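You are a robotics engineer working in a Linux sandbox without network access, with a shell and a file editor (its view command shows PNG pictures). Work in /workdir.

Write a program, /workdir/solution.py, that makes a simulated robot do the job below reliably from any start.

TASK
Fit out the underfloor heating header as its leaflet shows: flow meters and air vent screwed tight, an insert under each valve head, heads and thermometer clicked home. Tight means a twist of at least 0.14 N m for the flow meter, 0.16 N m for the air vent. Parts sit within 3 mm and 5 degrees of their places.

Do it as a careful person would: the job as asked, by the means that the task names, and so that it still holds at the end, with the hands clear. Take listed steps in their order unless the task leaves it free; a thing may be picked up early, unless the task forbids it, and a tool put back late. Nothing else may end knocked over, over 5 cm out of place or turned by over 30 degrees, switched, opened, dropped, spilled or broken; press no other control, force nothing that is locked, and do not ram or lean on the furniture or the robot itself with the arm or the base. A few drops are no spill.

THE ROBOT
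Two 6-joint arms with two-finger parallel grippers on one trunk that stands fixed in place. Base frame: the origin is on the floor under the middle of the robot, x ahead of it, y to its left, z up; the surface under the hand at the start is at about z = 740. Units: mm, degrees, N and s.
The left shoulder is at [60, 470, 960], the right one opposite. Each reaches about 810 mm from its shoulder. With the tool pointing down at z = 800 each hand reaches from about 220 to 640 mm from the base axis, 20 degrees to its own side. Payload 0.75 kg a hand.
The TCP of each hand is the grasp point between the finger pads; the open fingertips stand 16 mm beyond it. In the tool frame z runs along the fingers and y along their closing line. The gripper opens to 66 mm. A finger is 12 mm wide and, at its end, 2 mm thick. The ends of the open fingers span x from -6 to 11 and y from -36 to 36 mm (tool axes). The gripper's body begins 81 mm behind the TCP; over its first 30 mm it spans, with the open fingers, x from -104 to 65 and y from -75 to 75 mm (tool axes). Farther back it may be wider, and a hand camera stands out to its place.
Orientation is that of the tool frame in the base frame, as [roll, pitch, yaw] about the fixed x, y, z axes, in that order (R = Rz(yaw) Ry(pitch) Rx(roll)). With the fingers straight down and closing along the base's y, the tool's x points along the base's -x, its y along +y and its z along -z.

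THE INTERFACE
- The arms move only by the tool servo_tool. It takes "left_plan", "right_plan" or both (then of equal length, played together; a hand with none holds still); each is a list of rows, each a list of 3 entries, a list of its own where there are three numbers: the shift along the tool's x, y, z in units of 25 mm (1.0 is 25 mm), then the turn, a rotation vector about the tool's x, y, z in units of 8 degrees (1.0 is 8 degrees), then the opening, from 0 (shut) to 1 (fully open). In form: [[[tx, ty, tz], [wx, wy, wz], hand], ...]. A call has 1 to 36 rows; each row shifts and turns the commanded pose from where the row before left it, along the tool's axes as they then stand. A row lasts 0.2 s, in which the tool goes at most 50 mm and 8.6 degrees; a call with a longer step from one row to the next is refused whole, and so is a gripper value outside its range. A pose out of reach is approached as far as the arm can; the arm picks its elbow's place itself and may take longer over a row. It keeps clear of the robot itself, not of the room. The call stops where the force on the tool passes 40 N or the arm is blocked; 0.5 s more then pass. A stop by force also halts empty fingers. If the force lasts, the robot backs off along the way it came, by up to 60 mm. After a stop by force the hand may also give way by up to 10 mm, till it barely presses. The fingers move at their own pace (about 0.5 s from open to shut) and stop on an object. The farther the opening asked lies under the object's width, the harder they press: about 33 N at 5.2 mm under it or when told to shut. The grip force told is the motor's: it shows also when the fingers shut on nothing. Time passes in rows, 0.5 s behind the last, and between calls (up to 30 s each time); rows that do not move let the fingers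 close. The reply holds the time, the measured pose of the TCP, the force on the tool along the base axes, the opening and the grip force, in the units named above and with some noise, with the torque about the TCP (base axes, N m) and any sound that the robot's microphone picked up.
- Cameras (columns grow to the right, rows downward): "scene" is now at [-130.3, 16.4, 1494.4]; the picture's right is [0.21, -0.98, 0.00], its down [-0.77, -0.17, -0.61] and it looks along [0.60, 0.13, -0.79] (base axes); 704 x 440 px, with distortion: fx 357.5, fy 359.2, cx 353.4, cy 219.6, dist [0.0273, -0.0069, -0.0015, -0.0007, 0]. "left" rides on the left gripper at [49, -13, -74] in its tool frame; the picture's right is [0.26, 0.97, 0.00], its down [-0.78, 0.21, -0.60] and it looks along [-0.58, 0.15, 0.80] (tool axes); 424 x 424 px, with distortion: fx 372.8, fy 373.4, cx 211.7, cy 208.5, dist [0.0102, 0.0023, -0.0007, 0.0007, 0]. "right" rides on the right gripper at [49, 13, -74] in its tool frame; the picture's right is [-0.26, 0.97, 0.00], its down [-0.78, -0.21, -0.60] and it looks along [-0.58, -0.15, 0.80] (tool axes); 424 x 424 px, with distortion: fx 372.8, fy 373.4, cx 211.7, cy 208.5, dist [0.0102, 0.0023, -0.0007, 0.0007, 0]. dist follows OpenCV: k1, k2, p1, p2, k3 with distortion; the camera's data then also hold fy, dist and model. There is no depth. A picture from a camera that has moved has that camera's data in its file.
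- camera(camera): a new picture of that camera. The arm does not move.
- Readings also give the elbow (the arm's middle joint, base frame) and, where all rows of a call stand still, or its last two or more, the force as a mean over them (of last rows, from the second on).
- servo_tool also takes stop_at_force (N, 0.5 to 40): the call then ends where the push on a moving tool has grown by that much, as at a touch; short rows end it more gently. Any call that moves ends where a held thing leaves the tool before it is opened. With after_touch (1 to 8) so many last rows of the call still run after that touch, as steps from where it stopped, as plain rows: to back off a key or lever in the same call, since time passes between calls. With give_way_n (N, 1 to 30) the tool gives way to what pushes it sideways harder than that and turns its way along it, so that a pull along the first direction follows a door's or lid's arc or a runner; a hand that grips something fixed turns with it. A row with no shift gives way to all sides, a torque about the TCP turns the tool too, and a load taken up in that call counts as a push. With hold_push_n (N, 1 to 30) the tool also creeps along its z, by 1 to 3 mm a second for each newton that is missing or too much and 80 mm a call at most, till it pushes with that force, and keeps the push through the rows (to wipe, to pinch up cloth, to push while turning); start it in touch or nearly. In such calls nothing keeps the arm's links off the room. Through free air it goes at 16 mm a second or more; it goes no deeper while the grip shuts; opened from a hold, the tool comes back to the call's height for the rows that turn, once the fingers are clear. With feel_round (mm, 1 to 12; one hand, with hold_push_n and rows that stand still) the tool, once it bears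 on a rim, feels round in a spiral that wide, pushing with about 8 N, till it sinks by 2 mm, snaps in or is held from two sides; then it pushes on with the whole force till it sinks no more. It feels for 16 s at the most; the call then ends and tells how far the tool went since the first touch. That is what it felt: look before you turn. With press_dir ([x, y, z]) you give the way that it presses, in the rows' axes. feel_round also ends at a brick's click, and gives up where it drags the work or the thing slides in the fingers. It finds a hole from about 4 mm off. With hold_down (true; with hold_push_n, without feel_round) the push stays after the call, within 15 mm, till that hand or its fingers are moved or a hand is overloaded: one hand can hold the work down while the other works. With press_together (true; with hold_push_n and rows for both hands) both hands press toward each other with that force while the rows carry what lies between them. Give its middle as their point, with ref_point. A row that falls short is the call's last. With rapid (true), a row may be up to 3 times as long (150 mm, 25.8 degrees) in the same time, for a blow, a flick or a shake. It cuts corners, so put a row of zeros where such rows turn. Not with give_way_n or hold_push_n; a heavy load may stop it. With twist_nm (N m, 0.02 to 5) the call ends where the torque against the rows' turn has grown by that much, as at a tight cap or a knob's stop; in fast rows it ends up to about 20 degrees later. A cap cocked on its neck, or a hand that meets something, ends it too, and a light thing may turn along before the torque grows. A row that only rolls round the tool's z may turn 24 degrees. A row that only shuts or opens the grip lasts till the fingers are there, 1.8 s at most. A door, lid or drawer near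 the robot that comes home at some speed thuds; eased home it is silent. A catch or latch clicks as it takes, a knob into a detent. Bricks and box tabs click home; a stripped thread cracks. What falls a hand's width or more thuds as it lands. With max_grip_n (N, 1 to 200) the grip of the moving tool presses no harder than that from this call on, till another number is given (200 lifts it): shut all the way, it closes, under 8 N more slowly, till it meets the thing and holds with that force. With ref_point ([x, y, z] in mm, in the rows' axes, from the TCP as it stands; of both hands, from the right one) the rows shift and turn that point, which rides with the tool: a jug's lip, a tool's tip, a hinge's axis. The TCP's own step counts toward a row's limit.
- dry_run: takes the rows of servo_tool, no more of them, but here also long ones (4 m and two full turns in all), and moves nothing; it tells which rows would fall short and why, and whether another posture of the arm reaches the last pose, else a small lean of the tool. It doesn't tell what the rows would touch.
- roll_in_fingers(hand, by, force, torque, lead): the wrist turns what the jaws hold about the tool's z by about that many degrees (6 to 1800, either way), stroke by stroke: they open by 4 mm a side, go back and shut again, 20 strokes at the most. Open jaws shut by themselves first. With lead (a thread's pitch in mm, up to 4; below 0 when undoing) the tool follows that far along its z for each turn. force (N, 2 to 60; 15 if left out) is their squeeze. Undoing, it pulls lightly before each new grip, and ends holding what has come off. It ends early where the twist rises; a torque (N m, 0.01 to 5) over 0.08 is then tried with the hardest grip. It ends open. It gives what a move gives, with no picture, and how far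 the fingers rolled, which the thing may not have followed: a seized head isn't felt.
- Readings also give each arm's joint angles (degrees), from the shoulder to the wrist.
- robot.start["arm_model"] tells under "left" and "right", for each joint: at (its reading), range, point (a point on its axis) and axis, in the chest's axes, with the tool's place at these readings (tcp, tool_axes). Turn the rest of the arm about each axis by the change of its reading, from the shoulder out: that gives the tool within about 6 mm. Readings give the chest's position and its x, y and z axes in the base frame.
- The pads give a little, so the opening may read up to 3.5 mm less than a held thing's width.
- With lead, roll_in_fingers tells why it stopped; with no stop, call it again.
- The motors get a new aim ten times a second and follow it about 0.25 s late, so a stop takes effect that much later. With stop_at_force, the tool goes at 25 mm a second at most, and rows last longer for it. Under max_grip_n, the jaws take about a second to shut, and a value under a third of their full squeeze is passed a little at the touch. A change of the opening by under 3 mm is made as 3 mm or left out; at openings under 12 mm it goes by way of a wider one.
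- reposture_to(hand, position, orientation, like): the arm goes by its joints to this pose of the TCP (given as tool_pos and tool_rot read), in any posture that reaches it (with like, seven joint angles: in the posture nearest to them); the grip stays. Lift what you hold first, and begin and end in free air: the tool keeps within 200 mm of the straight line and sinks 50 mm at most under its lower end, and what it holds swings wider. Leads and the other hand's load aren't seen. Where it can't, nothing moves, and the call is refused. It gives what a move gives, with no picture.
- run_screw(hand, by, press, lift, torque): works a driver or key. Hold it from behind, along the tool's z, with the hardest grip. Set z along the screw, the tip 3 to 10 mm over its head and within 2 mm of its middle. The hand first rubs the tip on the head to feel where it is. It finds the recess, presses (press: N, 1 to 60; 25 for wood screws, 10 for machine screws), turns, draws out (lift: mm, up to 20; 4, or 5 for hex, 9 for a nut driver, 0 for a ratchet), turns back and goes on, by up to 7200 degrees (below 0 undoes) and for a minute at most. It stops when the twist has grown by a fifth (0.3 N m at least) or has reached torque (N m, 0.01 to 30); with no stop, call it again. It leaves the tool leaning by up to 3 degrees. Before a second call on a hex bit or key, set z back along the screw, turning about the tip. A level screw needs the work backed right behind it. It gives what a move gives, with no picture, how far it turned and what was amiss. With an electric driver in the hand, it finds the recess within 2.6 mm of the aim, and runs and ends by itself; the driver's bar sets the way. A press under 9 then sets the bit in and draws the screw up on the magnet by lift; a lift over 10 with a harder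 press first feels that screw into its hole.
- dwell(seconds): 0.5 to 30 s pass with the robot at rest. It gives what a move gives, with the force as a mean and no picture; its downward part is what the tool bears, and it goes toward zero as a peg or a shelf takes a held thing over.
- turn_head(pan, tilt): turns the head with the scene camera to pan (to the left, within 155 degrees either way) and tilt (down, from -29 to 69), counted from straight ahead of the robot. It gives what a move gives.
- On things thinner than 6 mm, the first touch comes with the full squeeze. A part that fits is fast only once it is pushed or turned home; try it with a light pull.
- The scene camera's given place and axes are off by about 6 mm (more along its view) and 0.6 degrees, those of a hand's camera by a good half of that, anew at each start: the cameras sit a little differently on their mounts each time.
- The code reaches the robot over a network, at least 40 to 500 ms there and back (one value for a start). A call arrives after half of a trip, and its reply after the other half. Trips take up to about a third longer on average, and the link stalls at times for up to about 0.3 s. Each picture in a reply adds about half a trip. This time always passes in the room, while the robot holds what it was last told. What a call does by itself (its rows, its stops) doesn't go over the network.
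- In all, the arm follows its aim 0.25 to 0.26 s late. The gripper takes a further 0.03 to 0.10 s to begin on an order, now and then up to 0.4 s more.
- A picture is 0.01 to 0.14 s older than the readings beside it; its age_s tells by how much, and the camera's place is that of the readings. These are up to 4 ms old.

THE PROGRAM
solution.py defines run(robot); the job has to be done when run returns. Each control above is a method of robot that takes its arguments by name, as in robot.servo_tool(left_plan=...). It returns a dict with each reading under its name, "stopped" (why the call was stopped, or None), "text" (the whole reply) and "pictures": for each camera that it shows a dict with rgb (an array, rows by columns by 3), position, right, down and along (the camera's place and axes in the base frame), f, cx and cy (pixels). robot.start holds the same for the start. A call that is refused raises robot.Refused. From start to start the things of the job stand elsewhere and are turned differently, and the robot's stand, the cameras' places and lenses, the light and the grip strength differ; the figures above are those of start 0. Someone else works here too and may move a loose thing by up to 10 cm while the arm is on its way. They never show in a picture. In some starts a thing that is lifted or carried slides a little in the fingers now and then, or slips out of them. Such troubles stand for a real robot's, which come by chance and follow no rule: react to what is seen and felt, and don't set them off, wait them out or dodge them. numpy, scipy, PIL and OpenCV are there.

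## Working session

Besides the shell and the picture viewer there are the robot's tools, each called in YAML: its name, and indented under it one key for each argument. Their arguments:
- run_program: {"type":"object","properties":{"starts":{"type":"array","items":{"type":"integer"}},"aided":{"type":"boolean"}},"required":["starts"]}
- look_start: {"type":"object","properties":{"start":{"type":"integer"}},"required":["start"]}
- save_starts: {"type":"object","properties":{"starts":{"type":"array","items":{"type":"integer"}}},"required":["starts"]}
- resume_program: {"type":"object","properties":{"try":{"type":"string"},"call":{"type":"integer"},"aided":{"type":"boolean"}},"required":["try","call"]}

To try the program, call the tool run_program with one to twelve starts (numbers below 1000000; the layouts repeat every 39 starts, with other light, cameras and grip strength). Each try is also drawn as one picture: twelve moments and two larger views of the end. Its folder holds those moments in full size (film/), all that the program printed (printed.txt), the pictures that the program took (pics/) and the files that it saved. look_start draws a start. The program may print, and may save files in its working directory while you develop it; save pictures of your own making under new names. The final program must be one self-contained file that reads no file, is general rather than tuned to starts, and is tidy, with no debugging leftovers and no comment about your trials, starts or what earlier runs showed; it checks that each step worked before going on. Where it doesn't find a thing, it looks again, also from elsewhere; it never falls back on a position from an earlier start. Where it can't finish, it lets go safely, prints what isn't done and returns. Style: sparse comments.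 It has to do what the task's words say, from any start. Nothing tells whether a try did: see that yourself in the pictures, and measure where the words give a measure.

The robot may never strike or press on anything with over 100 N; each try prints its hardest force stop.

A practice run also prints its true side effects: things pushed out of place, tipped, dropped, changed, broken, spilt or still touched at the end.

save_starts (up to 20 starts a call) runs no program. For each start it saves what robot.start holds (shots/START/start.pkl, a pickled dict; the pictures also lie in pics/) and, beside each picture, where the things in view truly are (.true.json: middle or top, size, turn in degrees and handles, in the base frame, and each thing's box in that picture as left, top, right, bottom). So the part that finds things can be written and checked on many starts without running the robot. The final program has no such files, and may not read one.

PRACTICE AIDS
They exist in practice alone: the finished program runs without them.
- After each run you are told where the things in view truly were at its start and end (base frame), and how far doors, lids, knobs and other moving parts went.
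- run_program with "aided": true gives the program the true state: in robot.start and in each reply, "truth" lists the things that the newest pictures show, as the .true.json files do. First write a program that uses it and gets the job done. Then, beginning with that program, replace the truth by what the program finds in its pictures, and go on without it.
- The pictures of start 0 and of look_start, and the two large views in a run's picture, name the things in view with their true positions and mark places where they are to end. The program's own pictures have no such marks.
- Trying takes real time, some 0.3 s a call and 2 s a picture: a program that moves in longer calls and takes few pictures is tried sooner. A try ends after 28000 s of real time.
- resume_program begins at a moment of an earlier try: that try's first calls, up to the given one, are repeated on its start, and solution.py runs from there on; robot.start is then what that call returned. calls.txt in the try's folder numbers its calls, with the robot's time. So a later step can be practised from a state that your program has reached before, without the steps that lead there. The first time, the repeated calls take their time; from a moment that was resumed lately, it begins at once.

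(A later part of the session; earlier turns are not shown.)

run_program:
  starts: [4,17,18,19,20,21,22,23,25,26,27,28]
  aided: true

```text
start 4: the program ran to its end; ended at 2757 s after 1197 calls; force stops 2, the hardest at 40 N; side effects: none; picture: runs/030_start4/film.png
truly, at the start (base frame, mm): valve insert middle [577.0, 309.0, 758.0], turned -144.0 degrees; valve insert middle [376.0, -26.0, 758.0], turned 19.0 degrees; valve insert middle [324.0, 86.0, 758.0], turned -104.0 degrees; flow meter middle [312.0, 323.0, 753.0], turned 97.0 degrees; valve head middle [383.0, -154.0, 760.0], turned 6.0 degrees; flow meter middle [320.0, 169.0, 753.0], turned -21.0 degrees; valve head middle [479.0, -169.0, 760.0], turned -108.0 degrees; flow meter middle [616.0, 486.0, 753.0], turned 102.0 degrees; valve head middle [514.0, -266.0, 760.0], turned -90.0 degrees; air vent middle [621.0, -242.0, 756.0], turned 128.0 degrees; thermometer middle [630.0, -151.0, 755.0], turned 88.0 degrees; drilled block middle [557.0, -135.0, 751.0], turned -90.0 degrees; drilled block middle [477.0, 388.0, 750.0], turned -90.0 degrees; leaflet middle [721.0, 120.0, 873.0], turned -90.0 degrees
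truly, at the end (base frame, mm): flow meter middle [549.0, 95.0, 844.0], turned 177.0 degrees; valve head middle [465.0, 205.0, 837.0], turned 95.0 degrees; flow meter middle [549.0, 205.0, 844.0], turned 103.0 degrees; valve head middle [465.0, 95.0, 837.0], turned -145.0 degrees; flow meter middle [549.0, 150.0, 844.0], turned 75.0 degrees; valve head middle [465.0, 150.0, 837.0], turned -105.0 degrees; air vent middle [549.0, 25.0, 844.0], turned -144.0 degrees; thermometer middle [465.0, 25.0, 821.0], turned -91.0 degrees; red tray middle [462.0, -430.0, 752.0], turned -90.0 degrees; drilled block middle [477.0, 388.0, 750.0], turned -90.0 degrees; small flush button middle [402.0, 640.0, 752.0], turned -90.0 degrees; large flush button middle [477.0, 640.0, 752.0], turned -90.0 degrees; blue push rod middle [567.0, 646.0, 781.0], turned -90.0 degrees; drilled block middle [557.0, -135.0, 751.0], turned -90.0 degrees
truly, parts that move: bench vice screw bar turns from 0 (shut) to 200 (open) degrees: 0 at the start, 0 to 0 on the way, 0 at the end; bench vice jaw slides from 0 (shut) to 80 (open) mm: 0 at the start, 0 to 0 on the way, 0 at the end
air vent 1: the air vent is not seen in its port
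air vent 1: the air vent is not seen in its port
air vent 1: the air vent is not seen in its port
air vent 1: the air vent is not seen in its port
air vent 1: the air vent is not seen in its port
air vent 1: the air vent is not seen in its port
air vent 1: the air vent is not seen in its port
The header is fitted out.

start 17: the program ran to its end; ended at 2499 s after 1053 calls; force stops 1, the hardest at 40 N; side effects: none; picture: runs/030_start17/film.png
truly, at the start (base frame, mm): valve insert middle [308.0, 112.0, 758.0], turned 98.0 degrees; valve insert middle [377.0, 224.0, 758.0], turned -176.0 degrees; valve insert middle [570.0, 240.0, 758.0], turned 4.0 degrees; flow meter middle [421.0, 420.0, 753.0], turned -177.0 degrees; valve head middle [380.0, -246.0, 760.0], turned -179.0 degrees; flow meter middle [681.0, 288.0, 753.0], turned 93.0 degrees; valve head middle [663.0, -280.0, 760.0], turned 120.0 degrees; flow meter middle [630.0, 322.0, 753.0], turned 93.0 degrees; valve head middle [345.0, -350.0, 760.0], turned -65.0 degrees; air vent middle [339.0, -2.0, 756.0], turned 166.0 degrees; thermometer middle [356.0, -159.0, 755.0], turned 18.0 degrees; drilled block middle [477.0, 288.0, 750.0], turned -90.0 degrees; drilled block middle [557.0, -235.0, 751.0], turned -90.0 degrees; leaflet middle [721.0, 20.0, 873.0], turned -90.0 degrees; red tray middle [462.0, -530.0, 752.0], turned -90.0 degrees
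truly, at the end (base frame, mm): valve insert middle [465.0, -6.0, 822.0], turned -166.0 degrees; valve insert middle [465.0, 49.0, 822.0], turned 149.0 degrees; valve insert middle [465.0, 104.0, 822.0], turned -99.0 degrees; flow meter middle [549.0, -5.0, 844.0], turned 157.0 degrees; valve head middle [465.0, 50.0, 837.0], turned -103.0 degrees; flow meter middle [549.0, 105.0, 844.0], turned 121.0 degrees; valve head middle [465.0, -5.0, 837.0], turned -126.0 degrees; flow meter middle [549.0, 50.0, 844.0], turned 102.0 degrees; valve head middle [465.0, 105.0, 837.0], turned -133.0 degrees; air vent middle [549.0, -75.0, 844.0], turned 0.0 degrees; thermometer middle [465.0, -75.0, 821.0], turned -90.0 degrees; small flush button middle [402.0, 540.0, 752.0], turned -90.0 degrees; drilled block middle [477.0, 288.0, 750.0], turned -90.0 degrees; red tray middle [462.0, -530.0, 752.0], turned -90.0 degrees; large flush button middle [477.0, 540.0, 752.0], turned -90.0 degrees; button bezel middle [397.0, 651.0, 746.0], turned -90.0 degrees
truly, parts that move: bench vice screw bar turns from 0 (shut) to 200 (open) degrees: 0 at the start, 0 to 0 on the way, 0 at the end; bench vice jaw slides from 0 (shut) to 80 (open) mm: 0 at the start, 0 to 0 on the way, 0 at the end
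The header is fitted out.

start 18: the program ran to its end; ended at 2312 s after 1057 calls; force stops 1, the hardest at 40 N; side effects: none; picture: runs/030_start18/film.png
truly, at the start (base frame, mm): valve insert middle [301.0, 92.0, 758.0], turned -72.0 degrees; valve insert middle [327.0, 193.0, 758.0], turned 19.0 degrees; valve insert middle [667.0, 287.0, 758.0], turned 134.0 degrees; flow meter middle [636.0, 372.0, 753.0], turned 112.0 degrees; valve head middle [478.0, -258.0, 760.0], turned -138.0 degrees; flow meter middle [411.0, 398.0, 753.0], turned -167.0 degrees; valve head middle [376.0, -167.0, 760.0], turned -125.0 degrees; flow meter middle [390.0, 89.0, 753.0], turned -73.0 degrees; valve head middle [645.0, -318.0, 760.0], turned 42.0 degrees; air vent middle [352.0, -62.0, 756.0], turned -159.0 degrees; thermometer middle [367.0, -292.0, 755.0], turned 56.0 degrees; drilled block middle [477.0, 288.0, 750.0], turned -90.0 degrees; leaflet middle [721.0, 20.0, 873.0], turned -90.0 degrees; drilled block middle [557.0, -235.0, 751.0], turned -90.0 degrees
truly, at the end (base frame, mm): valve insert middle [465.0, 50.0, 822.0], turned 24.0 degrees; valve insert middle [465.0, -5.0, 822.0], turned 129.0 degrees; valve insert middle [465.0, 105.0, 822.0], turned 49.0 degrees; flow meter middle [549.0, 50.0, 844.0], turned -120.0 degrees; valve head middle [465.0, 50.0, 837.0], turned -160.0 degrees; flow meter middle [549.0, -5.0, 844.0], turned 144.0 degrees; valve head middle [465.0, -5.0, 837.0], turned -95.0 degrees; flow meter middle [549.0, 105.0, 844.0], turned 142.0 degrees; valve head middle [465.0, 105.0, 837.0], turned -112.0 degrees; air vent middle [549.0, -75.0, 844.0], turned -134.0 degrees; thermometer middle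 [465.0, -75.0, 821.0], turned -90.0 degrees; small flush button middle [402.0, 540.0, 752.0], turned -90.0 degrees; red tray middle [462.0, -530.0, 752.0], turned -90.0 degrees; drilled block middle [477.0, 288.0, 750.0], turned -90.0 degrees; large flush button middle [477.0, 540.0, 752.0], turned -90.0 degrees; button bezel middle [397.0, 651.0, 746.0], turned -90.0 degrees
truly, parts that move: bench vice screw bar turns from 0 (shut) to 200 (open) degrees: 0 at the start, 0 to 0 on the way, 0 at the end; press tool jaw turns from 0 (shut) to 85 (open) degrees: -0 at the start, -0 to -0 on the way, -0 at the end
The header is fitted out.

start 19: the program ran to its end; ended at 2628 s after 1139 calls; force stops 3, the hardest at 40 N; side effects: none; picture: runs/030_start19/film.png
truly, at the start (base frame, mm): valve insert middle [392.0, 45.0, 758.0], turned -142.0 degrees; valve insert middle [387.0, 111.0, 758.0], turned -71.0 degrees; valve insert middle [529.0, 134.0, 758.0], turned -46.0 degrees; flow meter middle [420.0, 186.0, 753.0], turned -25.0 degrees; valve head middle [462.0, -347.0, 760.0], turned -79.0 degrees; flow meter middle [617.0, 354.0, 753.0], turned -127.0 degrees; valve head middle [690.0, -328.0, 760.0], turned -107.0 degrees; flow meter middle [633.0, 235.0, 753.0], turned 75.0 degrees; valve head middle [380.0, -24.0, 760.0], turned 69.0 degrees; air vent middle [430.0, -114.0, 756.0], turned 99.0 degrees; thermometer middle [635.0, -202.0, 755.0], turned 28.0 degrees; drilled block middle [527.0, 238.0, 750.0], turned -90.0 degrees; drilled block middle [607.0, -285.0, 751.0], turned -90.0 degrees; leaflet middle [771.0, -30.0, 873.0], turned -90.0 degrees
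truly, at the end (base frame, mm): valve insert middle [515.0, 0.0, 822.0], turned -66.0 degrees; valve insert middle [515.0, -55.0, 822.0], turned -6.0 degrees; valve insert middle [515.0, 55.0, 822.0], turned -1.0 degrees; flow meter middle [599.0, 0.0, 844.0], turned 112.0 degrees; valve head middle [515.0, 55.0, 837.0], turned -133.0 degrees; flow meter middle [599.0, -55.0, 844.0], turned -53.0 degrees; valve head middle [515.0, -55.0, 837.0], turned -73.0 degrees; flow meter middle [599.0, 55.0, 844.0], turned 128.0 degrees; valve head middle [515.0, 0.0, 837.0], turned -122.0 degrees; air vent middle [599.0, -125.0, 844.0], turned -121.0 degrees; thermometer middle [515.0, -125.0, 821.0], turned -90.0 degrees; small flush button middle [452.0, 490.0, 752.0], turned -90.0 degrees; large flush button middle [527.0, 490.0, 752.0], turned -90.0 degrees; button bezel middle [447.0, 601.0, 746.0], turned -90.0 degrees; drilled block middle [527.0, 238.0, 750.0], turned -90.0 degrees; red tray middle [512.0, -580.0, 752.0], turned -90.0 degrees
truly, parts that move: bench vice screw bar turns from 0 (shut) to 200 (open) degrees: 0 at the start, 0 to 0 on the way, 0 at the end; bench vice jaw slides from 0 (shut) to 80 (open) mm: 0 at the start, 0 to 0 on the way, 0 at the end
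The header is fitted out.

start 20: the program ran to its end; ended at 3038 s after 1233 calls; force stops 6, the hardest at 40 N; side effects: none; picture: runs/030_start20/film.png
truly, at the start (base frame, mm): valve insert middle [492.0, 405.0, 758.0], turned 30.0 degrees; valve insert middle [606.0, 262.0, 758.0], turned -17.0 degrees; valve insert middle [365.0, 196.0, 758.0], turned 39.0 degrees; flow meter middle [508.0, 188.0, 753.0], turned -104.0 degrees; valve head middle [394.0, 114.0, 760.0], turned -68.0 degrees; flow meter middle [444.0, -8.0, 753.0], turned -50.0 degrees; valve head middle [652.0, -374.0, 760.0], turned 132.0 degrees; flow meter middle [699.0, 326.0, 753.0], turned -58.0 degrees; valve head middle [520.0, -223.0, 760.0], turned -148.0 degrees; air vent middle [399.0, -180.0, 756.0], turned -126.0 degrees; thermometer middle [441.0, -299.0, 755.0], turned 28.0 degrees; drilled block middle [527.0, 288.0, 750.0], turned -90.0 degrees; drilled block middle [607.0, -235.0, 751.0], turned -90.0 degrees
truly, at the end (base frame, mm): valve insert middle [515.0, 50.0, 822.0], turned -5.0 degrees; flow meter middle [599.0, 105.0, 844.0], turned 100.0 degrees; valve head middle [515.0, 105.0, 837.0], turned -176.0 degrees; flow meter middle [599.0, -5.0, 844.0], turned 89.0 degrees; valve head middle [515.0, -5.0, 837.0], turned -99.0 degrees; flow meter middle [599.0, 50.0, 844.0], turned 108.0 degrees; valve head middle [515.0, 50.0, 837.0], turned -117.0 degrees; air vent middle [599.0, -75.0, 844.0], turned 27.0 degrees; thermometer middle [515.0, -75.0, 821.0], turned -90.0 degrees; small flush button middle [452.0, 540.0, 752.0], turned -90.0 degrees; drilled block middle [527.0, 288.0, 750.0], turned -90.0 degrees; red tray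 middle [512.0, -530.0, 752.0], turned -90.0 degrees; large flush button middle [527.0, 540.0, 752.0], turned -90.0 degrees; button bezel middle [447.0, 651.0, 746.0], turned -90.0 degrees; blue push rod middle [617.0, 546.0, 781.0], turned -90.0 degrees; black bridge middle [532.0, 645.0, 748.0], turned -90.0 degrees
truly, parts that move: element tester range dial turns from 0 (shut) to 150 (open) degrees: 0 at the start, 0 to 0 on the way, 0 at the end; press tool jaw turns from 0 (shut) to 85 (open) degrees: -0 at the start, -0 to -0 on the way, -0 at the end; bench vice screw bar turns from 0 (shut) to 200 (open) degrees: 0 at the start, 0 to 0 on the way, 0 at the end
The header is fitted out.

start 21: the program ran to its end; ended at 2441 s after 1038 calls; force stops 1, the hardest at 42 N; side effects: none; picture: runs/030_start21/film.png
truly, at the start (base frame, mm): valve insert middle [391.0, 285.0, 758.0], turned -63.0 degrees; valve insert middle [377.0, 217.0, 758.0], turned 90.0 degrees; valve insert middle [329.0, 428.0, 758.0], turned -153.0 degrees; flow meter middle [491.0, 478.0, 753.0], turned -147.0 degrees; valve head middle [427.0, -157.0, 760.0], turned -140.0 degrees; flow meter middle [586.0, 366.0, 753.0], turned -89.0 degrees; valve head middle [470.0, -268.0, 760.0], turned 175.0 degrees; flow meter middle [490.0, 238.0, 753.0], turned 71.0 degrees; valve head middle [366.0, -56.0, 760.0], turned -96.0 degrees; air vent middle [646.0, -349.0, 756.0], turned 41.0 degrees; thermometer middle [329.0, -250.0, 755.0], turned 110.0 degrees; drilled block middle [557.0, -185.0, 751.0], turned -90.0 degrees; drilled block middle [477.0, 338.0, 750.0], turned -90.0 degrees; red tray middle [462.0, -480.0, 752.0], turned -90.0 degrees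; leaflet middle [721.0, 70.0, 873.0], turned -90.0 degrees
truly, at the end (base frame, mm): valve insert middle [465.0, 45.0, 822.0], turned 41.0 degrees; flow meter middle [549.0, 45.0, 844.0], turned 162.0 degrees; valve head middle [465.0, 45.0, 837.0], turned -117.0 degrees; flow meter middle [549.0, 100.0, 844.0], turned 119.0 degrees; valve head middle [465.0, 100.0, 837.0], turned -105.0 degrees; flow meter middle [549.0, 155.0, 844.0], turned 75.0 degrees; valve head middle [465.0, 155.0, 837.0], turned 100.0 degrees; air vent middle [549.0, -25.0, 844.0], turned -164.0 degrees; thermometer middle [465.0, -25.0, 821.0], turned -92.0 degrees; red tray middle [462.0, -480.0, 752.0], turned -90.0 degrees; drilled block middle [477.0, 338.0, 750.0], turned -90.0 degrees; small flush button middle [402.0, 590.0, 752.0], turned -90.0 degrees; large flush button middle [477.0, 590.0, 752.0], turned -90.0 degrees; button bezel middle [397.0, 701.0, 746.0], turned -90.0 degrees; green push rod middle [567.0, 642.0, 781.0], turned -90.0 degrees; drilled block middle [557.0, -185.0, 751.0], turned -90.0 degrees
truly, parts that move: press tool jaw turns from 0 (shut) to 85 (open) degrees: -0 at the start, -0 to -0 on the way, -0 at the end; bench vice screw bar turns from 0 (shut) to 200 (open) degrees: 0 at the start, 0 to 0 on the way, 0 at the end
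The header is fitted out.

start 22: the program ran to its end; ended at 3100 s after 1315 calls; force stops 26, the hardest at 57 N; side effects: none; picture: runs/030_start22/film.png
truly, at the start (base frame, mm): valve insert middle [563.0, 228.0, 758.0], turned 139.0 degrees; valve insert middle [633.0, 174.0, 758.0], turned 159.0 degrees; valve insert middle [519.0, 84.0, 758.0], turned 101.0 degrees; flow meter middle [371.0, 81.0, 753.0], turned 121.0 degrees; valve head middle [364.0, -69.0, 760.0], turned 179.0 degrees; flow meter middle [324.0, 175.0, 753.0], turned 134.0 degrees; valve head middle [463.0, -313.0, 760.0], turned -161.0 degrees; flow meter middle [408.0, 287.0, 753.0], turned 26.0 degrees; valve head middle [485.0, -435.0, 760.0], turned -5.0 degrees; air vent middle [363.0, -465.0, 756.0], turned -97.0 degrees; thermometer middle [345.0, -144.0, 755.0], turned -133.0 degrees; button bezel middle [397.0, 551.0, 746.0], turned -90.0 degrees; bridge leg middle [567.0, 584.0, 808.0], turned -90.0 degrees; valve base middle [512.0, 720.0, 780.0], turned -90.0 degrees; black bridge middle [482.0, 545.0, 748.0], turned -90.0 degrees; bridge leg middle [567.0, 538.0, 808.0], turned -90.0 degrees
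truly, at the end (base frame, mm): valve insert middle [465.0, 5.0, 822.0], turned 74.0 degrees; valve insert middle [465.0, -105.0, 822.0], turned 125.0 degrees; valve insert middle [465.0, -50.0, 822.0], turned 166.0 degrees; flow meter middle [549.0, -105.0, 844.0], turned 103.0 degrees; valve head middle [465.0, -105.0, 837.0], turned -77.0 degrees; flow meter middle [549.0, 5.0, 844.0], turned 143.0 degrees; valve head middle [465.0, -50.0, 837.0], turned -105.0 degrees; flow meter middle [549.0, -50.0, 844.0], turned 72.0 degrees; valve head middle [465.0, 5.0, 837.0], turned -105.0 degrees; air vent middle [549.0, -175.0, 844.0], turned -98.0 degrees; thermometer middle [465.0, -175.0, 821.0], turned -91.0 degrees; small flush button middle [402.0, 440.0, 752.0], turned -90.0 degrees; large flush button middle [477.0, 440.0, 752.0], turned -90.0 degrees; button bezel middle [397.0, 551.0, 746.0], turned -90.0 degrees; black bridge middle [482.0, 545.0, 748.0], turned -90.0 degrees; blue push rod middle [567.0, 446.0, 781.0], turned -90.0 degrees
truly, parts that move: bench vice screw bar turns from 0 (shut) to 200 (open) degrees: 0 at the start, 0 to 0 on the way, 0 at the end; bench vice jaw slides from 0 (shut) to 80 (open) mm: 0 at the start, 0 to 0 on the way, 0 at the end
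valve insert 3: the valve insert is not in the hand
valve head 3: the arm is stopped
valve head 3: the arm is stopped
valve head 3: the arm is stopped
valve head 3: the arm is stopped
valve head 3: the arm is stopped
The header is fitted out.

start 23: the program ran to its end; ended at 2687 s after 1123 calls; force stops 2, the hardest at 40 N; side effects: none; picture: runs/030_start23/film.png
truly, at the start (base frame, mm): valve insert middle [317.0, 156.0, 758.0], turned -178.0 degrees; valve insert middle [294.0, 76.0, 758.0], turned 120.0 degrees; valve insert middle [303.0, 224.0, 758.0], turned -118.0 degrees; flow meter middle [342.0, 401.0, 753.0], turned -145.0 degrees; valve head middle [636.0, -249.0, 760.0], turned 111.0 degrees; flow meter middle [642.0, 319.0, 753.0], turned 5.0 degrees; valve head middle [293.0, -327.0, 760.0], turned 39.0 degrees; flow meter middle [475.0, 432.0, 753.0], turned 75.0 degrees; valve head middle [317.0, -29.0, 760.0], turned 90.0 degrees; air vent middle [536.0, -353.0, 756.0], turned -47.0 degrees; thermometer middle [335.0, -160.0, 755.0], turned -144.0 degrees; drilled block middle [507.0, -185.0, 751.0], turned -90.0 degrees; red tray middle [412.0, -480.0, 752.0], turned -90.0 degrees; drilled block middle [427.0, 338.0, 750.0], turned -90.0 degrees; leaflet middle [671.0, 70.0, 873.0], turned -90.0 degrees
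truly, at the end (base frame, mm): valve insert middle [415.0, 100.0, 822.0], turned -95.0 degrees; valve insert middle [415.0, 45.0, 822.0], turned -163.0 degrees; valve insert middle [415.0, 155.0, 822.0], turned -8.0 degrees; flow meter middle [499.0, 45.0, 844.0], turned 88.0 degrees; valve head middle [415.0, 100.0, 837.0], turned 179.0 degrees; flow meter middle [499.0, 100.0, 844.0], turned 88.0 degrees; valve head middle [415.0, 45.0, 837.0], turned -143.0 degrees; flow meter middle [499.0, 155.0, 844.0], turned 130.0 degrees; valve head middle [415.0, 155.0, 837.0], turned -103.0 degrees; air vent middle [499.0, -25.0, 844.0], turned -97.0 degrees; thermometer middle [415.0, -25.0, 821.0], turned -91.0 degrees; drilled block middle [427.0, 337.0, 750.0], turned -90.0 degrees; red tray middle [412.0, -480.0, 752.0], turned -90.0 degrees; small flush button middle [352.0, 590.0, 752.0], turned -90.0 degrees; large flush button middle [427.0, 590.0, 752.0], turned -90.0 degrees; blue push rod middle [517.0, 596.0, 781.0], turned -90.0 degrees
truly, parts that move: bench vice screw bar turns from 0 (shut) to 200 (open) degrees: 0 at the start, 0 to 0 on the way, 0 at the end; bench vice jaw slides from 0 (shut) to 80 (open) mm: 0 at the start, 0 to 0 on the way, 0 at the end; press tool jaw turns from 0 (shut) to 85 (open) degrees: -0 at the start, -0 to -0 on the way, -0 at the end; press tool start button slides from 0 (shut) to 4 (open) mm: -0 at the start, -0 to -0 on the way, -0 at the end; element tester test button slides from 0 (shut) to 4 (open) mm: -0 at the start, -0 to -0 on the way, -0 at the end
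The header is fitted out.

start 25: the program ran to its end; ended at 2565 s after 1159 calls; force stops 14, the hardest at 40 N; side effects: none; picture: runs/030_start25/film.png
truly, at the start (base frame, mm): valve insert middle [451.0, 360.0, 758.0], turned 29.0 degrees; valve insert middle [438.0, 104.0, 758.0], turned -58.0 degrees; valve insert middle [358.0, 100.0, 758.0], turned 39.0 degrees; flow meter middle [599.0, 133.0, 756.0], turned 109.0 degrees; valve head middle [445.0, -58.0, 760.0], turned -99.0 degrees; flow meter middle [366.0, 185.0, 753.0], turned -132.0 degrees; valve head middle [512.0, -296.0, 760.0], turned 126.0 degrees; flow meter middle [359.0, -2.0, 753.0], turned -105.0 degrees; valve head middle [694.0, -403.0, 760.0], turned 67.0 degrees; air vent middle [383.0, -146.0, 756.0], turned -162.0 degrees; thermometer middle [401.0, -323.0, 755.0], turned -2.0 degrees; drilled block middle [527.0, 238.0, 750.0], turned -90.0 degrees
truly, at the end (base frame, mm): valve insert middle [515.0, 0.0, 822.0], turned 72.0 degrees; valve insert middle [515.0, 55.0, 822.0], turned -58.0 degrees; flow meter middle [599.0, 55.0, 844.0], turned 134.0 degrees; valve head middle [515.0, -55.0, 837.0], turned -104.0 degrees; flow meter middle [599.0, 0.0, 844.0], turned 126.0 degrees; valve head middle [515.0, 55.0, 837.0], turned -108.0 degrees; flow meter middle [599.0, -55.0, 844.0], turned -119.0 degrees; valve head middle [515.0, 0.0, 837.0], turned -110.0 degrees; air vent middle [599.0, -125.0, 844.0], turned 169.0 degrees; thermometer middle [515.0, -125.0, 821.0], turned -90.0 degrees; small flush button middle [452.0, 490.0, 752.0], turned -90.0 degrees; large flush button middle [527.0, 490.0, 752.0], turned -90.0 degrees;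 button bezel middle [447.0, 601.0, 746.0], turned -90.0 degrees; red tray middle [512.0, -580.0, 752.0], turned -90.0 degrees; drilled block middle [527.0, 238.0, 750.0], turned -90.0 degrees; black bridge middle [532.0, 595.0, 748.0], turned -90.0 degrees
truly, parts that move: bench vice screw bar turns from 0 (shut) to 200 (open) degrees: 0 at the start, 0 to 0 on the way, 0 at the end; press tool jaw turns from 0 (shut) to 85 (open) degrees: -0 at the start, -0 to -0 on the way, -0 at the end
The header is fitted out.

start 26: the program ran to its end; ended at 2555 s after 1057 calls; force stops 7, the hardest at 40 N; side effects: none; picture: runs/030_start26/film.png
truly, at the start (base frame, mm): valve insert middle [658.0, 288.0, 758.0], turned 156.0 degrees; valve insert middle [310.0, 42.0, 758.0], turned -107.0 degrees; valve insert middle [324.0, 321.0, 758.0], turned -150.0 degrees; flow meter middle [395.0, 241.0, 753.0], turned 106.0 degrees; valve head middle [475.0, -313.0, 760.0], turned 123.0 degrees; flow meter middle [572.0, 371.0, 753.0], turned 142.0 degrees; valve head middle [649.0, -294.0, 760.0], turned -79.0 degrees; flow meter middle [356.0, 160.0, 753.0], turned -178.0 degrees; valve head middle [336.0, -114.0, 760.0], turned 111.0 degrees; air vent middle [394.0, -361.0, 756.0], turned -119.0 degrees; thermometer middle [369.0, -1.0, 755.0], turned 149.0 degrees; drilled block middle [477.0, 288.0, 750.0], turned -90.0 degrees; drilled block middle [557.0, -235.0, 751.0], turned -90.0 degrees; leaflet middle [721.0, 20.0, 873.0], turned -90.0 degrees; small flush button middle [402.0, 540.0, 752.0], turned -90.0 degrees; large flush button middle [477.0, 540.0, 752.0], turned -90.0 degrees
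truly, at the end (base frame, mm): valve insert middle [465.0, 105.0, 822.0], turned -93.0 degrees; valve insert middle [465.0, -5.0, 822.0], turned -29.0 degrees; valve insert middle [465.0, 50.0, 822.0], turned 134.0 degrees; flow meter middle [549.0, 105.0, 844.0], turned -171.0 degrees; valve head middle [465.0, 50.0, 837.0], turned -104.0 degrees; flow meter middle [549.0, -5.0, 844.0], turned 100.0 degrees; valve head middle [465.0, -5.0, 837.0], turned -93.0 degrees; flow meter middle [549.0, 50.0, 844.0], turned 101.0 degrees; valve head middle [465.0, 105.0, 837.0], turned -119.0 degrees; air vent middle [549.0, -75.0, 844.0], turned -112.0 degrees; thermometer middle [465.0, -75.0, 821.0], turned -91.0 degrees; small flush button middle [402.0, 540.0, 752.0], turned -90.0 degrees; red tray middle [462.0, -530.0, 752.0], turned -90.0 degrees; drilled block middle [477.0, 288.0, 750.0], turned -90.0 degrees; large flush button middle [477.0, 540.0, 752.0], turned -90.0 degrees; button bezel middle [397.0, 651.0, 746.0], turned -90.0 degrees
truly, parts that move: bench vice screw bar turns from 0 (shut) to 200 (open) degrees: 0 at the start, 0 to 0 on the way, 0 at the end; bench vice jaw slides from 0 (shut) to 80 (open) mm: 0 at the start, 0 to 0 on the way, 0 at the end; press tool jaw turns from 0 (shut) to 85 (open) degrees: -0 at the start, -0 to -0 on the way, -0 at the end
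The header is fitted out.

start 27: the program ran to its end; ended at 2463 s after 1030 calls; force stops 1, the hardest at 40 N; side effects: none; picture: runs/030_start27/film.png
truly, at the start (base frame, mm): valve insert middle [579.0, 197.0, 758.0], turned -40.0 degrees; valve insert middle [567.0, 153.0, 758.0], turned -13.0 degrees; valve insert middle [314.0, -73.0, 758.0], turned 11.0 degrees; flow meter middle [552.0, 333.0, 753.0], turned 178.0 degrees; valve head middle [382.0, -288.0, 760.0], turned 141.0 degrees; flow meter middle [335.0, 238.0, 753.0], turned -112.0 degrees; valve head middle [357.0, -196.0, 760.0], turned 26.0 degrees; flow meter middle [346.0, 124.0, 753.0], turned -2.0 degrees; valve head middle [507.0, -448.0, 760.0], turned 84.0 degrees; air vent middle [398.0, -10.0, 756.0], turned -129.0 degrees; thermometer middle [442.0, -398.0, 755.0], turned 119.0 degrees; drilled block middle [477.0, 188.0, 750.0], turned -90.0 degrees; drilled block middle [557.0, -335.0, 751.0], turned -90.0 degrees; red tray middle [462.0, -630.0, 752.0], turned -90.0 degrees; leaflet middle [721.0, -80.0, 873.0], turned -90.0 degrees
truly, at the end (base frame, mm): valve insert middle [465.0, -50.0, 822.0], turned 15.0 degrees; valve insert middle [465.0, 4.0, 822.0], turned -26.0 degrees; flow meter middle [549.0, 5.0, 844.0], turned 135.0 degrees; valve head middle [465.0, 5.0, 837.0], turned -172.0 degrees; flow meter middle [549.0, -105.0, 844.0], turned 63.0 degrees; valve head middle [465.0, -105.0, 837.0], turned -120.0 degrees; flow meter middle [549.0, -50.0, 844.0], turned 152.0 degrees; valve head middle [465.0, -50.0, 837.0], turned -104.0 degrees; air vent middle [549.0, -175.0, 844.0], turned 151.0 degrees; thermometer middle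 [465.0, -175.0, 821.0], turned -90.0 degrees; small flush button middle [402.0, 440.0, 752.0], turned -90.0 degrees; large flush button middle [477.0, 440.0, 752.0], turned -90.0 degrees; button bezel middle [397.0, 551.0, 746.0], turned -90.0 degrees; black bridge middle [482.0, 545.0, 748.0], turned -90.0 degrees; blue push rod middle [567.0, 446.0, 781.0], turned -90.0 degrees; bridge leg middle [567.0, 538.0, 808.0], turned -90.0 degrees
truly, parts that move: bench vice screw bar turns from 0 (shut) to 200 (open) degrees: 0 at the start, 0 to 0 on the way, 0 at the end; press tool jaw turns from 0 (shut) to 85 (open) degrees: -0 at the start, -0 to -0 on the way, -0 at the end; bench vice jaw slides from 0 (shut) to 80 (open) mm: 0 at the start, 0 to 0 on the way, 0 at the end
The header is fitted out.

start 28: the program ran to its end; ended at 4256 s after 1573 calls; force stops 3, the hardest at 40 N; side effects: ufh head1 is still touched; picture: runs/030_start28/film.png
truly, at the start (base frame, mm): valve insert middle [282.0, 124.0, 758.0], turned -87.0 degrees; valve insert middle [533.0, 173.0, 758.0], turned 53.0 degrees; valve insert middle [353.0, -73.0, 758.0], turned -9.0 degrees; flow meter middle [356.0, 315.0, 753.0], turned 159.0 degrees; valve head middle [340.0, -330.0, 760.0], turned -171.0 degrees; flow meter middle [635.0, 237.0, 753.0], turned -162.0 degrees; valve head middle [293.0, -226.0, 760.0], turned -170.0 degrees; flow meter middle [296.0, 48.0, 753.0], turned 128.0 degrees; valve head middle [359.0, -411.0, 760.0], turned 29.0 degrees; air vent middle [548.0, -458.0, 756.0], turned -94.0 degrees; thermometer middle [343.0, -153.0, 755.0], turned -64.0 degrees; drilled block middle [507.0, -335.0, 751.0], turned -90.0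 degrees; drilled block middle [427.0, 188.0, 750.0], turned -90.0 degrees; red tray middle [412.0, -630.0, 752.0], turned -90.0 degrees; leaflet middle [671.0, -80.0, 873.0], turned -90.0 degrees
truly, at the end (base frame, mm): valve insert middle [414.0, -105.0, 822.0], turned -9.0 degrees; flow meter middle [499.0, -50.0, 844.0], turned 117.0 degrees; valve head middle [415.0, 5.0, 837.0], turned -176.0 degrees; flow meter middle [499.0, -105.0, 844.0], turned 130.0 degrees; flow meter middle [499.0, 5.0, 844.0], turned 81.0 degrees; valve head middle [415.0, -50.0, 837.0], turned -126.0 degrees; air vent middle [499.0, -175.0, 844.0], turned 174.0 degrees; thermometer middle [415.0, -175.0, 821.0], turned -89.0 degrees; small flush button middle [352.0, 440.0, 752.0], turned -90.0 degrees; large flush button middle [427.0, 440.0, 752.0], turned -90.0 degrees; button bezel middle [347.0, 551.0, 746.0], turned -90.0 degrees; blue push rod middle [517.0, 446.0, 781.0], turned -90.0 degrees; black bridge middle [432.0, 545.0, 748.0], turned -90.0 degrees; bridge leg middle [517.0, 538.0, 808.0], turned -90.0 degrees; green push rod middle [517.0, 492.0, 781.0], turned -90.0 degrees; drilled block middle [507.0, -335.0, 751.0], turned -90.0 degrees
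truly, parts that move: press tool jaw turns from 0 (shut) to 85 (open) degrees: -0 at the start, -0 to -0 on the way, -0 at the end; bench vice screw bar turns from 0 (shut) to 200 (open) degrees: 0 at the start, 0 to 0 on the way, 0 at the end; bench vice jaw slides from 0 (shut) to 80 (open) mm: 0 at the start, 0 to 0 on the way, 0 at the end
valve insert 2: the valve insert is not seen in its port
valve insert 1: the valve insert is not in the hand
valve head 3: the valve head is not in the hand
valve head 3: the arm was stopped on its way
valve head 3: no valve head is found that can be taken
valve head 3: no valve head is found that can be taken
valve head 3: no valve head is found that can be taken
valve head 3: no valve head is found that can be taken
valve head 3: no valve head is found that can be taken
valve head 3: no valve head is found that can be taken
valve head 3: no valve head is found that can be taken
valve head 3: no valve head is found that can be taken
Not done: valve head 3
```

```bash
cd /workdir && export OMP_NUM_THREADS=1 OPENBLAS_NUM_THREADS=1 && cp solution.py tmp/sol_030.py && ls runs | tail -14 && ls runs/030_start28 && ls runs/030_start28/pics | wc -l && python3 tmp/sm.py 030_start4 030_start22 030_start28 | cut -c1-360
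```

```text
028_start8
029_start4
030_start17
030_start18
030_start19
030_start20
030_start21
030_start22
030_start23
030_start25
030_start26
030_start27
030_start28
030_start4
calls.txt
film
film.png
log.pkl
log.txt
pics
printed.txt
snaps.pkl
solution.py
state
784
030_start4
  19 calibrated left 7 [-0.8 -0.1 -0.0 0.8 -0.8 1.4] [513.1 123.3 739.7 0.0 0.0 0.6]
  38 calibrated right 7 [-0.2 0.1 0.0 -2.7 3.8 3.0] [503.7 111.3 739.5 0.0 0.0 -0.9]
  1197 END t 2757.00 cpu 233.71
  65 mete2 pk1 pt0 pr1 ps0 st15 0.45 [-0.4 0.0 0.1] tilt 0.12 rise 0.24 
  178 mete1 pk2 pt1 pr1 ps0 st15 0.46 [-0.4 0.1 -0.1] tilt 0.17 rise 0.24 
  310 mete0 pk1 pt0 pr1 ps0 st18 0.47 [-0.4 -0.1 -0.0] tilt 0.09 rise 0.33 323 slid 0.55 [-3.0 -0.2 1.3 -0.1 -0.4 0.0]
  435 vent0 pk2 pt1 pr1 ps0 st0 0.24 [-0.1 -0.0 3.2] tilt 1.48  449 slid 0.47 [2.9 -0.1 0.6 -0.1 -0.1 0.0]; 497 TROUBLE the air vent is not seen in its port 
  497 vent0 pk0 pt0 pr0 ps0 st0 0.22 [0.0 -0.3 2.9] tilt 2.72  500 search1; 509 TROUBLE the air vent is not seen in its port 
  509 vent0 pk0 pt0 pr0 ps0 st0 0.22 [-0.1 0.1 3.2] tilt 1.25  512 search1; 520 TROUBLE the air vent is not seen in its port 
  520 vent0 pk0 pt0 pr0 ps0 st0 0.23 [0.0 -0.2 2.9] tilt 2.96  523 search1; 531 TROUBLE the air vent is not seen in its port 
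  531 vent0 pk0 pt0 pr0 ps0 st0 0.42 [0.1 -0.0 3.1] tilt 0.46  534 search1; 542 TROUBLE the air vent is not seen in its port ; 545 search1
  548 inse2 pk1 pt0 pr1 ps1 st0 0.39 [0.1 0.1 -0.1] tilt 0.65  
  618 inse1 pk1 pt0 pr1 ps1 st0 0.33 [0.1 -0.1 -0.0] tilt 0.93  681S3 
  687 inse0 pk1 pt0 pr1 ps1 st0 0.33 [0.1 -0.0 0.0] tilt 1.05  702 slid 0.51 [-0.8 0.0 2.7 -0.1 1.4 -0.0]
  755 head1 pk1 pt0 pr1 ps1 st0 0.61 [-0.2 0.1 0.8] tilt 1.16  811 snap
  819 head0 pk2 pt1 pr1 ps1 st0 0.64 [-0.3 0.3 0.4] tilt 0.36  823 search3; 906 snap
  914 head2 pk1 pt0 pr1 ps1 st0 0.53 [-0.0 -0.3 0.1] tilt 0.15  970 snap
  979 ther0 pk1 pt0 pr1 ps1 st2 0.66 [0.4 0.3 -0.5] tilt 0.21 spin -0.81  993 slid 0.75 [2.6 -0.4 1.7 -0.2 -0.8 0.0]; 1014 search1; 1036 search1; 1055 snap
  1064 vent0 pk0 pt0 pr0 ps0 st0 0.22 [-0.0 -0.0 3.5] tilt 1.45  1068 TROUBLE the air vent is not seen in its port 
  1068 vent0 pk0 pt0 pr0 ps0 st0 0.19 [0.0 0.3 3.9] tilt 0.74  1071 search1; 1079 TROUBLE the air vent is not seen in its port 
  1079 vent0 pk0 pt0 pr0 ps0 st21 0.34 [0.2 0.3 -0.5] tilt 0.30 rise 0.47 1082 search1; 1152S3 
  true: hea z837 t0 hea z837 t1 hea z837 t0 ins z822 t0 ins z822 t0 ins z822 t0 met z844 t0 met z844 t0 met z844 t0 the z821 t0 y-91 ven z844 t0
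030_start22
  19 calibrated left 7 [0.3 0.3 0.0 -2.4 2.0 -0.4] [502.1 -75.1 737.7 0.0 0.0 0.1]
  34 calibrated right 7 [1.2 0.3 -0.1 -1.1 -1.1 -0.2] [505.2 -73.8 738.3 0.0 0.0 0.6]
  1315 END t 3099.50 cpu 284.65
  65 mete2 pk1 pt0 pr1 ps0 st18 0.57 [0.0 -0.4 -0.0] tilt 0.05 rise 0.35 
  192 mete1 pk1 pt0 pr1 ps0 st31 0.47 [-0.1 -0.0 -0.4] tilt 0.31 rise 0.39 288S14 ; 294S15 
  378 mete0 pk2 pt1 pr1 ps0 st21 0.48 [-0.3 -0.1 0.1] tilt 0.21 rise 0.31 
  540 vent0 pk1 pt0 pr1 ps0 st15 0.37 [-0.0 0.0 0.3] tilt 1.18 rise 0.41 
  657 inse2 pk1 pt0 pr0 ps0 st0   671S10 ; 671 TROUBLE the valve insert is not in the hand 
  671 inse2 pk1 pt0 pr1 ps1 st0 0.34 [0.0 -0.0 0.0] tilt 0.47  672 search3; 681 search3; 687 search12; 780S19 
  788 inse1 pk1 pt0 pr1 ps1 st0 0.38 [0.0 -0.0 -0.0] tilt 0.40  792 search3
  861 inse0 pk1 pt0 pr1 ps1 st0 0.44 [0.0 -0.1 -0.0] tilt 0.85  
  931 head0 pk1 pt0 pr1 ps1 st0 0.62 [-0.2 -0.1 0.7] tilt 0.82  984 snap
  993 head1 pk1 pt0 pr1 ps1 st0 0.55 [-0.6 -0.5 0.7] tilt 0.13  1050 snap
  1058 head2 pk0 pt0 pr0 ps0 st0   1064S6 ; 1067S3 ; 1068S16 ; 1069S18 ; 1070S16 ; 1070 TROUBLE the arm is stopped 
  1070 head2 pk0 pt0 pr0 ps0 st0   1080S4 ; 1081S9 ; 1082S9 ; 1083S9 ; 1083 TROUBLE the arm is stopped 
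  1083 head2 pk0 pt0 pr0 ps0 st0   1092S4 ; 1094S5 ; 1095S9 ; 1096S9 ; 1097S9 ; 1097 TROUBLE the arm is stopped 
  1097 head2 pk0 pt0 pr0 ps0 st0   1107S3 ; 1108S9 ; 1109S9 ; 1110S9 ; 1110 TROUBLE the arm is stopped 
  1110 head2 pk0 pt0 pr0 ps0 st0   1119S3 ; 1121S6 ; 1122S9 ; 1123S9 ; 1124S9 ; 1124 TROUBLE the arm is stopped 
  1127 ther0 pk2 pt1 pr1 ps1 st0 0.56 [0.1 0.4 0.1] tilt 0.22 spin -0.01  1131 search3; 1219 snap
  1227 head2 pk2 pt1 pr1 ps1 st0 0.62 [0.1 -0.2 0.1] tilt 0.44  1303 snap
  true: hea z837 t0 hea z837 t0 hea z837 t0 ins z822 t0 ins z822 t0 ins z822 t0 met z844 t0 met z844 t0 met z844 t0 the z821 t0 y-91 ven z844 t0
030_start28
  22 calibrated left 7 [0.2 -0.0 -0.2 0.3 -0.3 0.4] [457.5 -82.1 740.5 0.0 0.0 -0.2]
  38 calibrated right 7 [0.4 0.1 0.2 -0.6 -2.9 1.2] [463.1 -78.4 739.5 0.0 0.0 0.4]
  1573 END t 4255.70 cpu 393.59
  66 mete2 pk1 pt0 pr1 ps0 st18 0.58 [0.1 -0.2 -0.0] tilt 0.33 rise 0.28 
  192 mete1 pk1 pt0 pr1 ps0 st20 0.50 [-0.2 -0.1 -0.2] tilt 0.12 rise 0.54 238S9 ; 252S11 
  332 mete0 pk1 pt0 pr1 ps0 st15 0.52 [-0.3 -0.1 -0.1] tilt 0.14 rise 0.36 
  447 vent0 pk1 pt0 pr1 ps0 st18 0.39 [0.1 -0.1 -0.2] tilt 0.27 rise 0.47 
  571 inse2 pk1 pt0 pr1 ps1 st0 0.40 [-0.0 -0.1 -0.2] tilt 0.83  639S13 
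  646 inse1 pk1 pt0 pr1 ps0 st0 0.13 [0.5 -0.8 16.9] tilt 9.98  665 slid 0.55 [-3.8 0.0 1.9 -3.5 -0.1 0.3]; 684 TROUBLE the valve insert is not seen in its port 
  684 inse1 pk0 pt0 pr0 ps1 st0 0.39 [-0.1 0.1 0.2] tilt 0.73  684 search1
  717 inse0 pk1 pt0 pr0 ps0 st0   730S10 ; 730 TROUBLE the valve insert is not in the hand 
  730 inse0 pk2 pt1 pr1 ps1 st0 0.51 [-0.0 0.0 -0.2] tilt 0.21  731 search3
  825 head0 pk1 pt0 pr1 ps1 st0 0.59 [-0.2 0.1 0.5] tilt 0.42  880 snap
  888 head1 pk1 pt0 pr1 ps1 st0 0.61 [0.0 -0.2 0.3] tilt 0.99  892 search3; 956 snap
  964 head2 pk1 pt0 pr0 ps0 st0   976S8 ; 976 TROUBLE the valve head is not in the hand 
  976 head2 pk1 pt0 pr0 ps0 st0   980 search3; 1003S8 ; 1003 TROUBLE the arm was stopped on its way 
  1003 head2 pk0 pt0 pr0 ps0 st0   1004 thud, thud; 1004 search3; 1012 search3; 1018 search12; 1045 search12; 1075 search13; 1105 TROUBLE no valve head is found that can be taken 
  1105 head2 pk0 pt0 pr0 ps0 st0   1105 search12; 1133 search13; 1163 TROUBLE no valve head is found that can be taken 
  1163 head2 pk0 pt0 pr0 ps0 st0   1163 search13; 1193 search12; 1219 TROUBLE no valve head is found that can be taken 
  1219 ther0 pk1 pt0 pr1 ps1 st0 0.72 [-0.0 -0.0 -1.7] tilt 0.76 spin 0.65  1267 snap; 1275 search1
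  1278 head2 pk0 pt0 pr0 ps0 st0   1278 search13; 1309 search13; 1338 TROUBLE no valve head is found that can be taken 
  1338 head2 pk0 pt0 pr0 ps0 st0   1338 search11; 1362 search12; 1389 TROUBLE no valve head is found that can be taken 
  1389 head2 pk0 pt0 pr0 ps0 st0   1389 search13; 1419 search14; 1452 TROUBLE no valve head is found that can be taken 
  1452 head2 pk0 pt0 pr0 ps0 st0   1452 search13; 1483 search13; 1511 TROUBLE no valve head is found that can be taken 
  1511 head2 pk0 pt0 pr0 ps0 st0   1511 search12; 1539 search13; 1570 TROUBLE no valve head is found that can be taken 
  true: hea z820 t90 hea z837 t0 hea z837 t0 ins z822 t0 ins z822 t0 ins z822 t0 met z844 t0 met z844 t0 met z844 t0 the z821 t0 y-89 ven z844 t0
```

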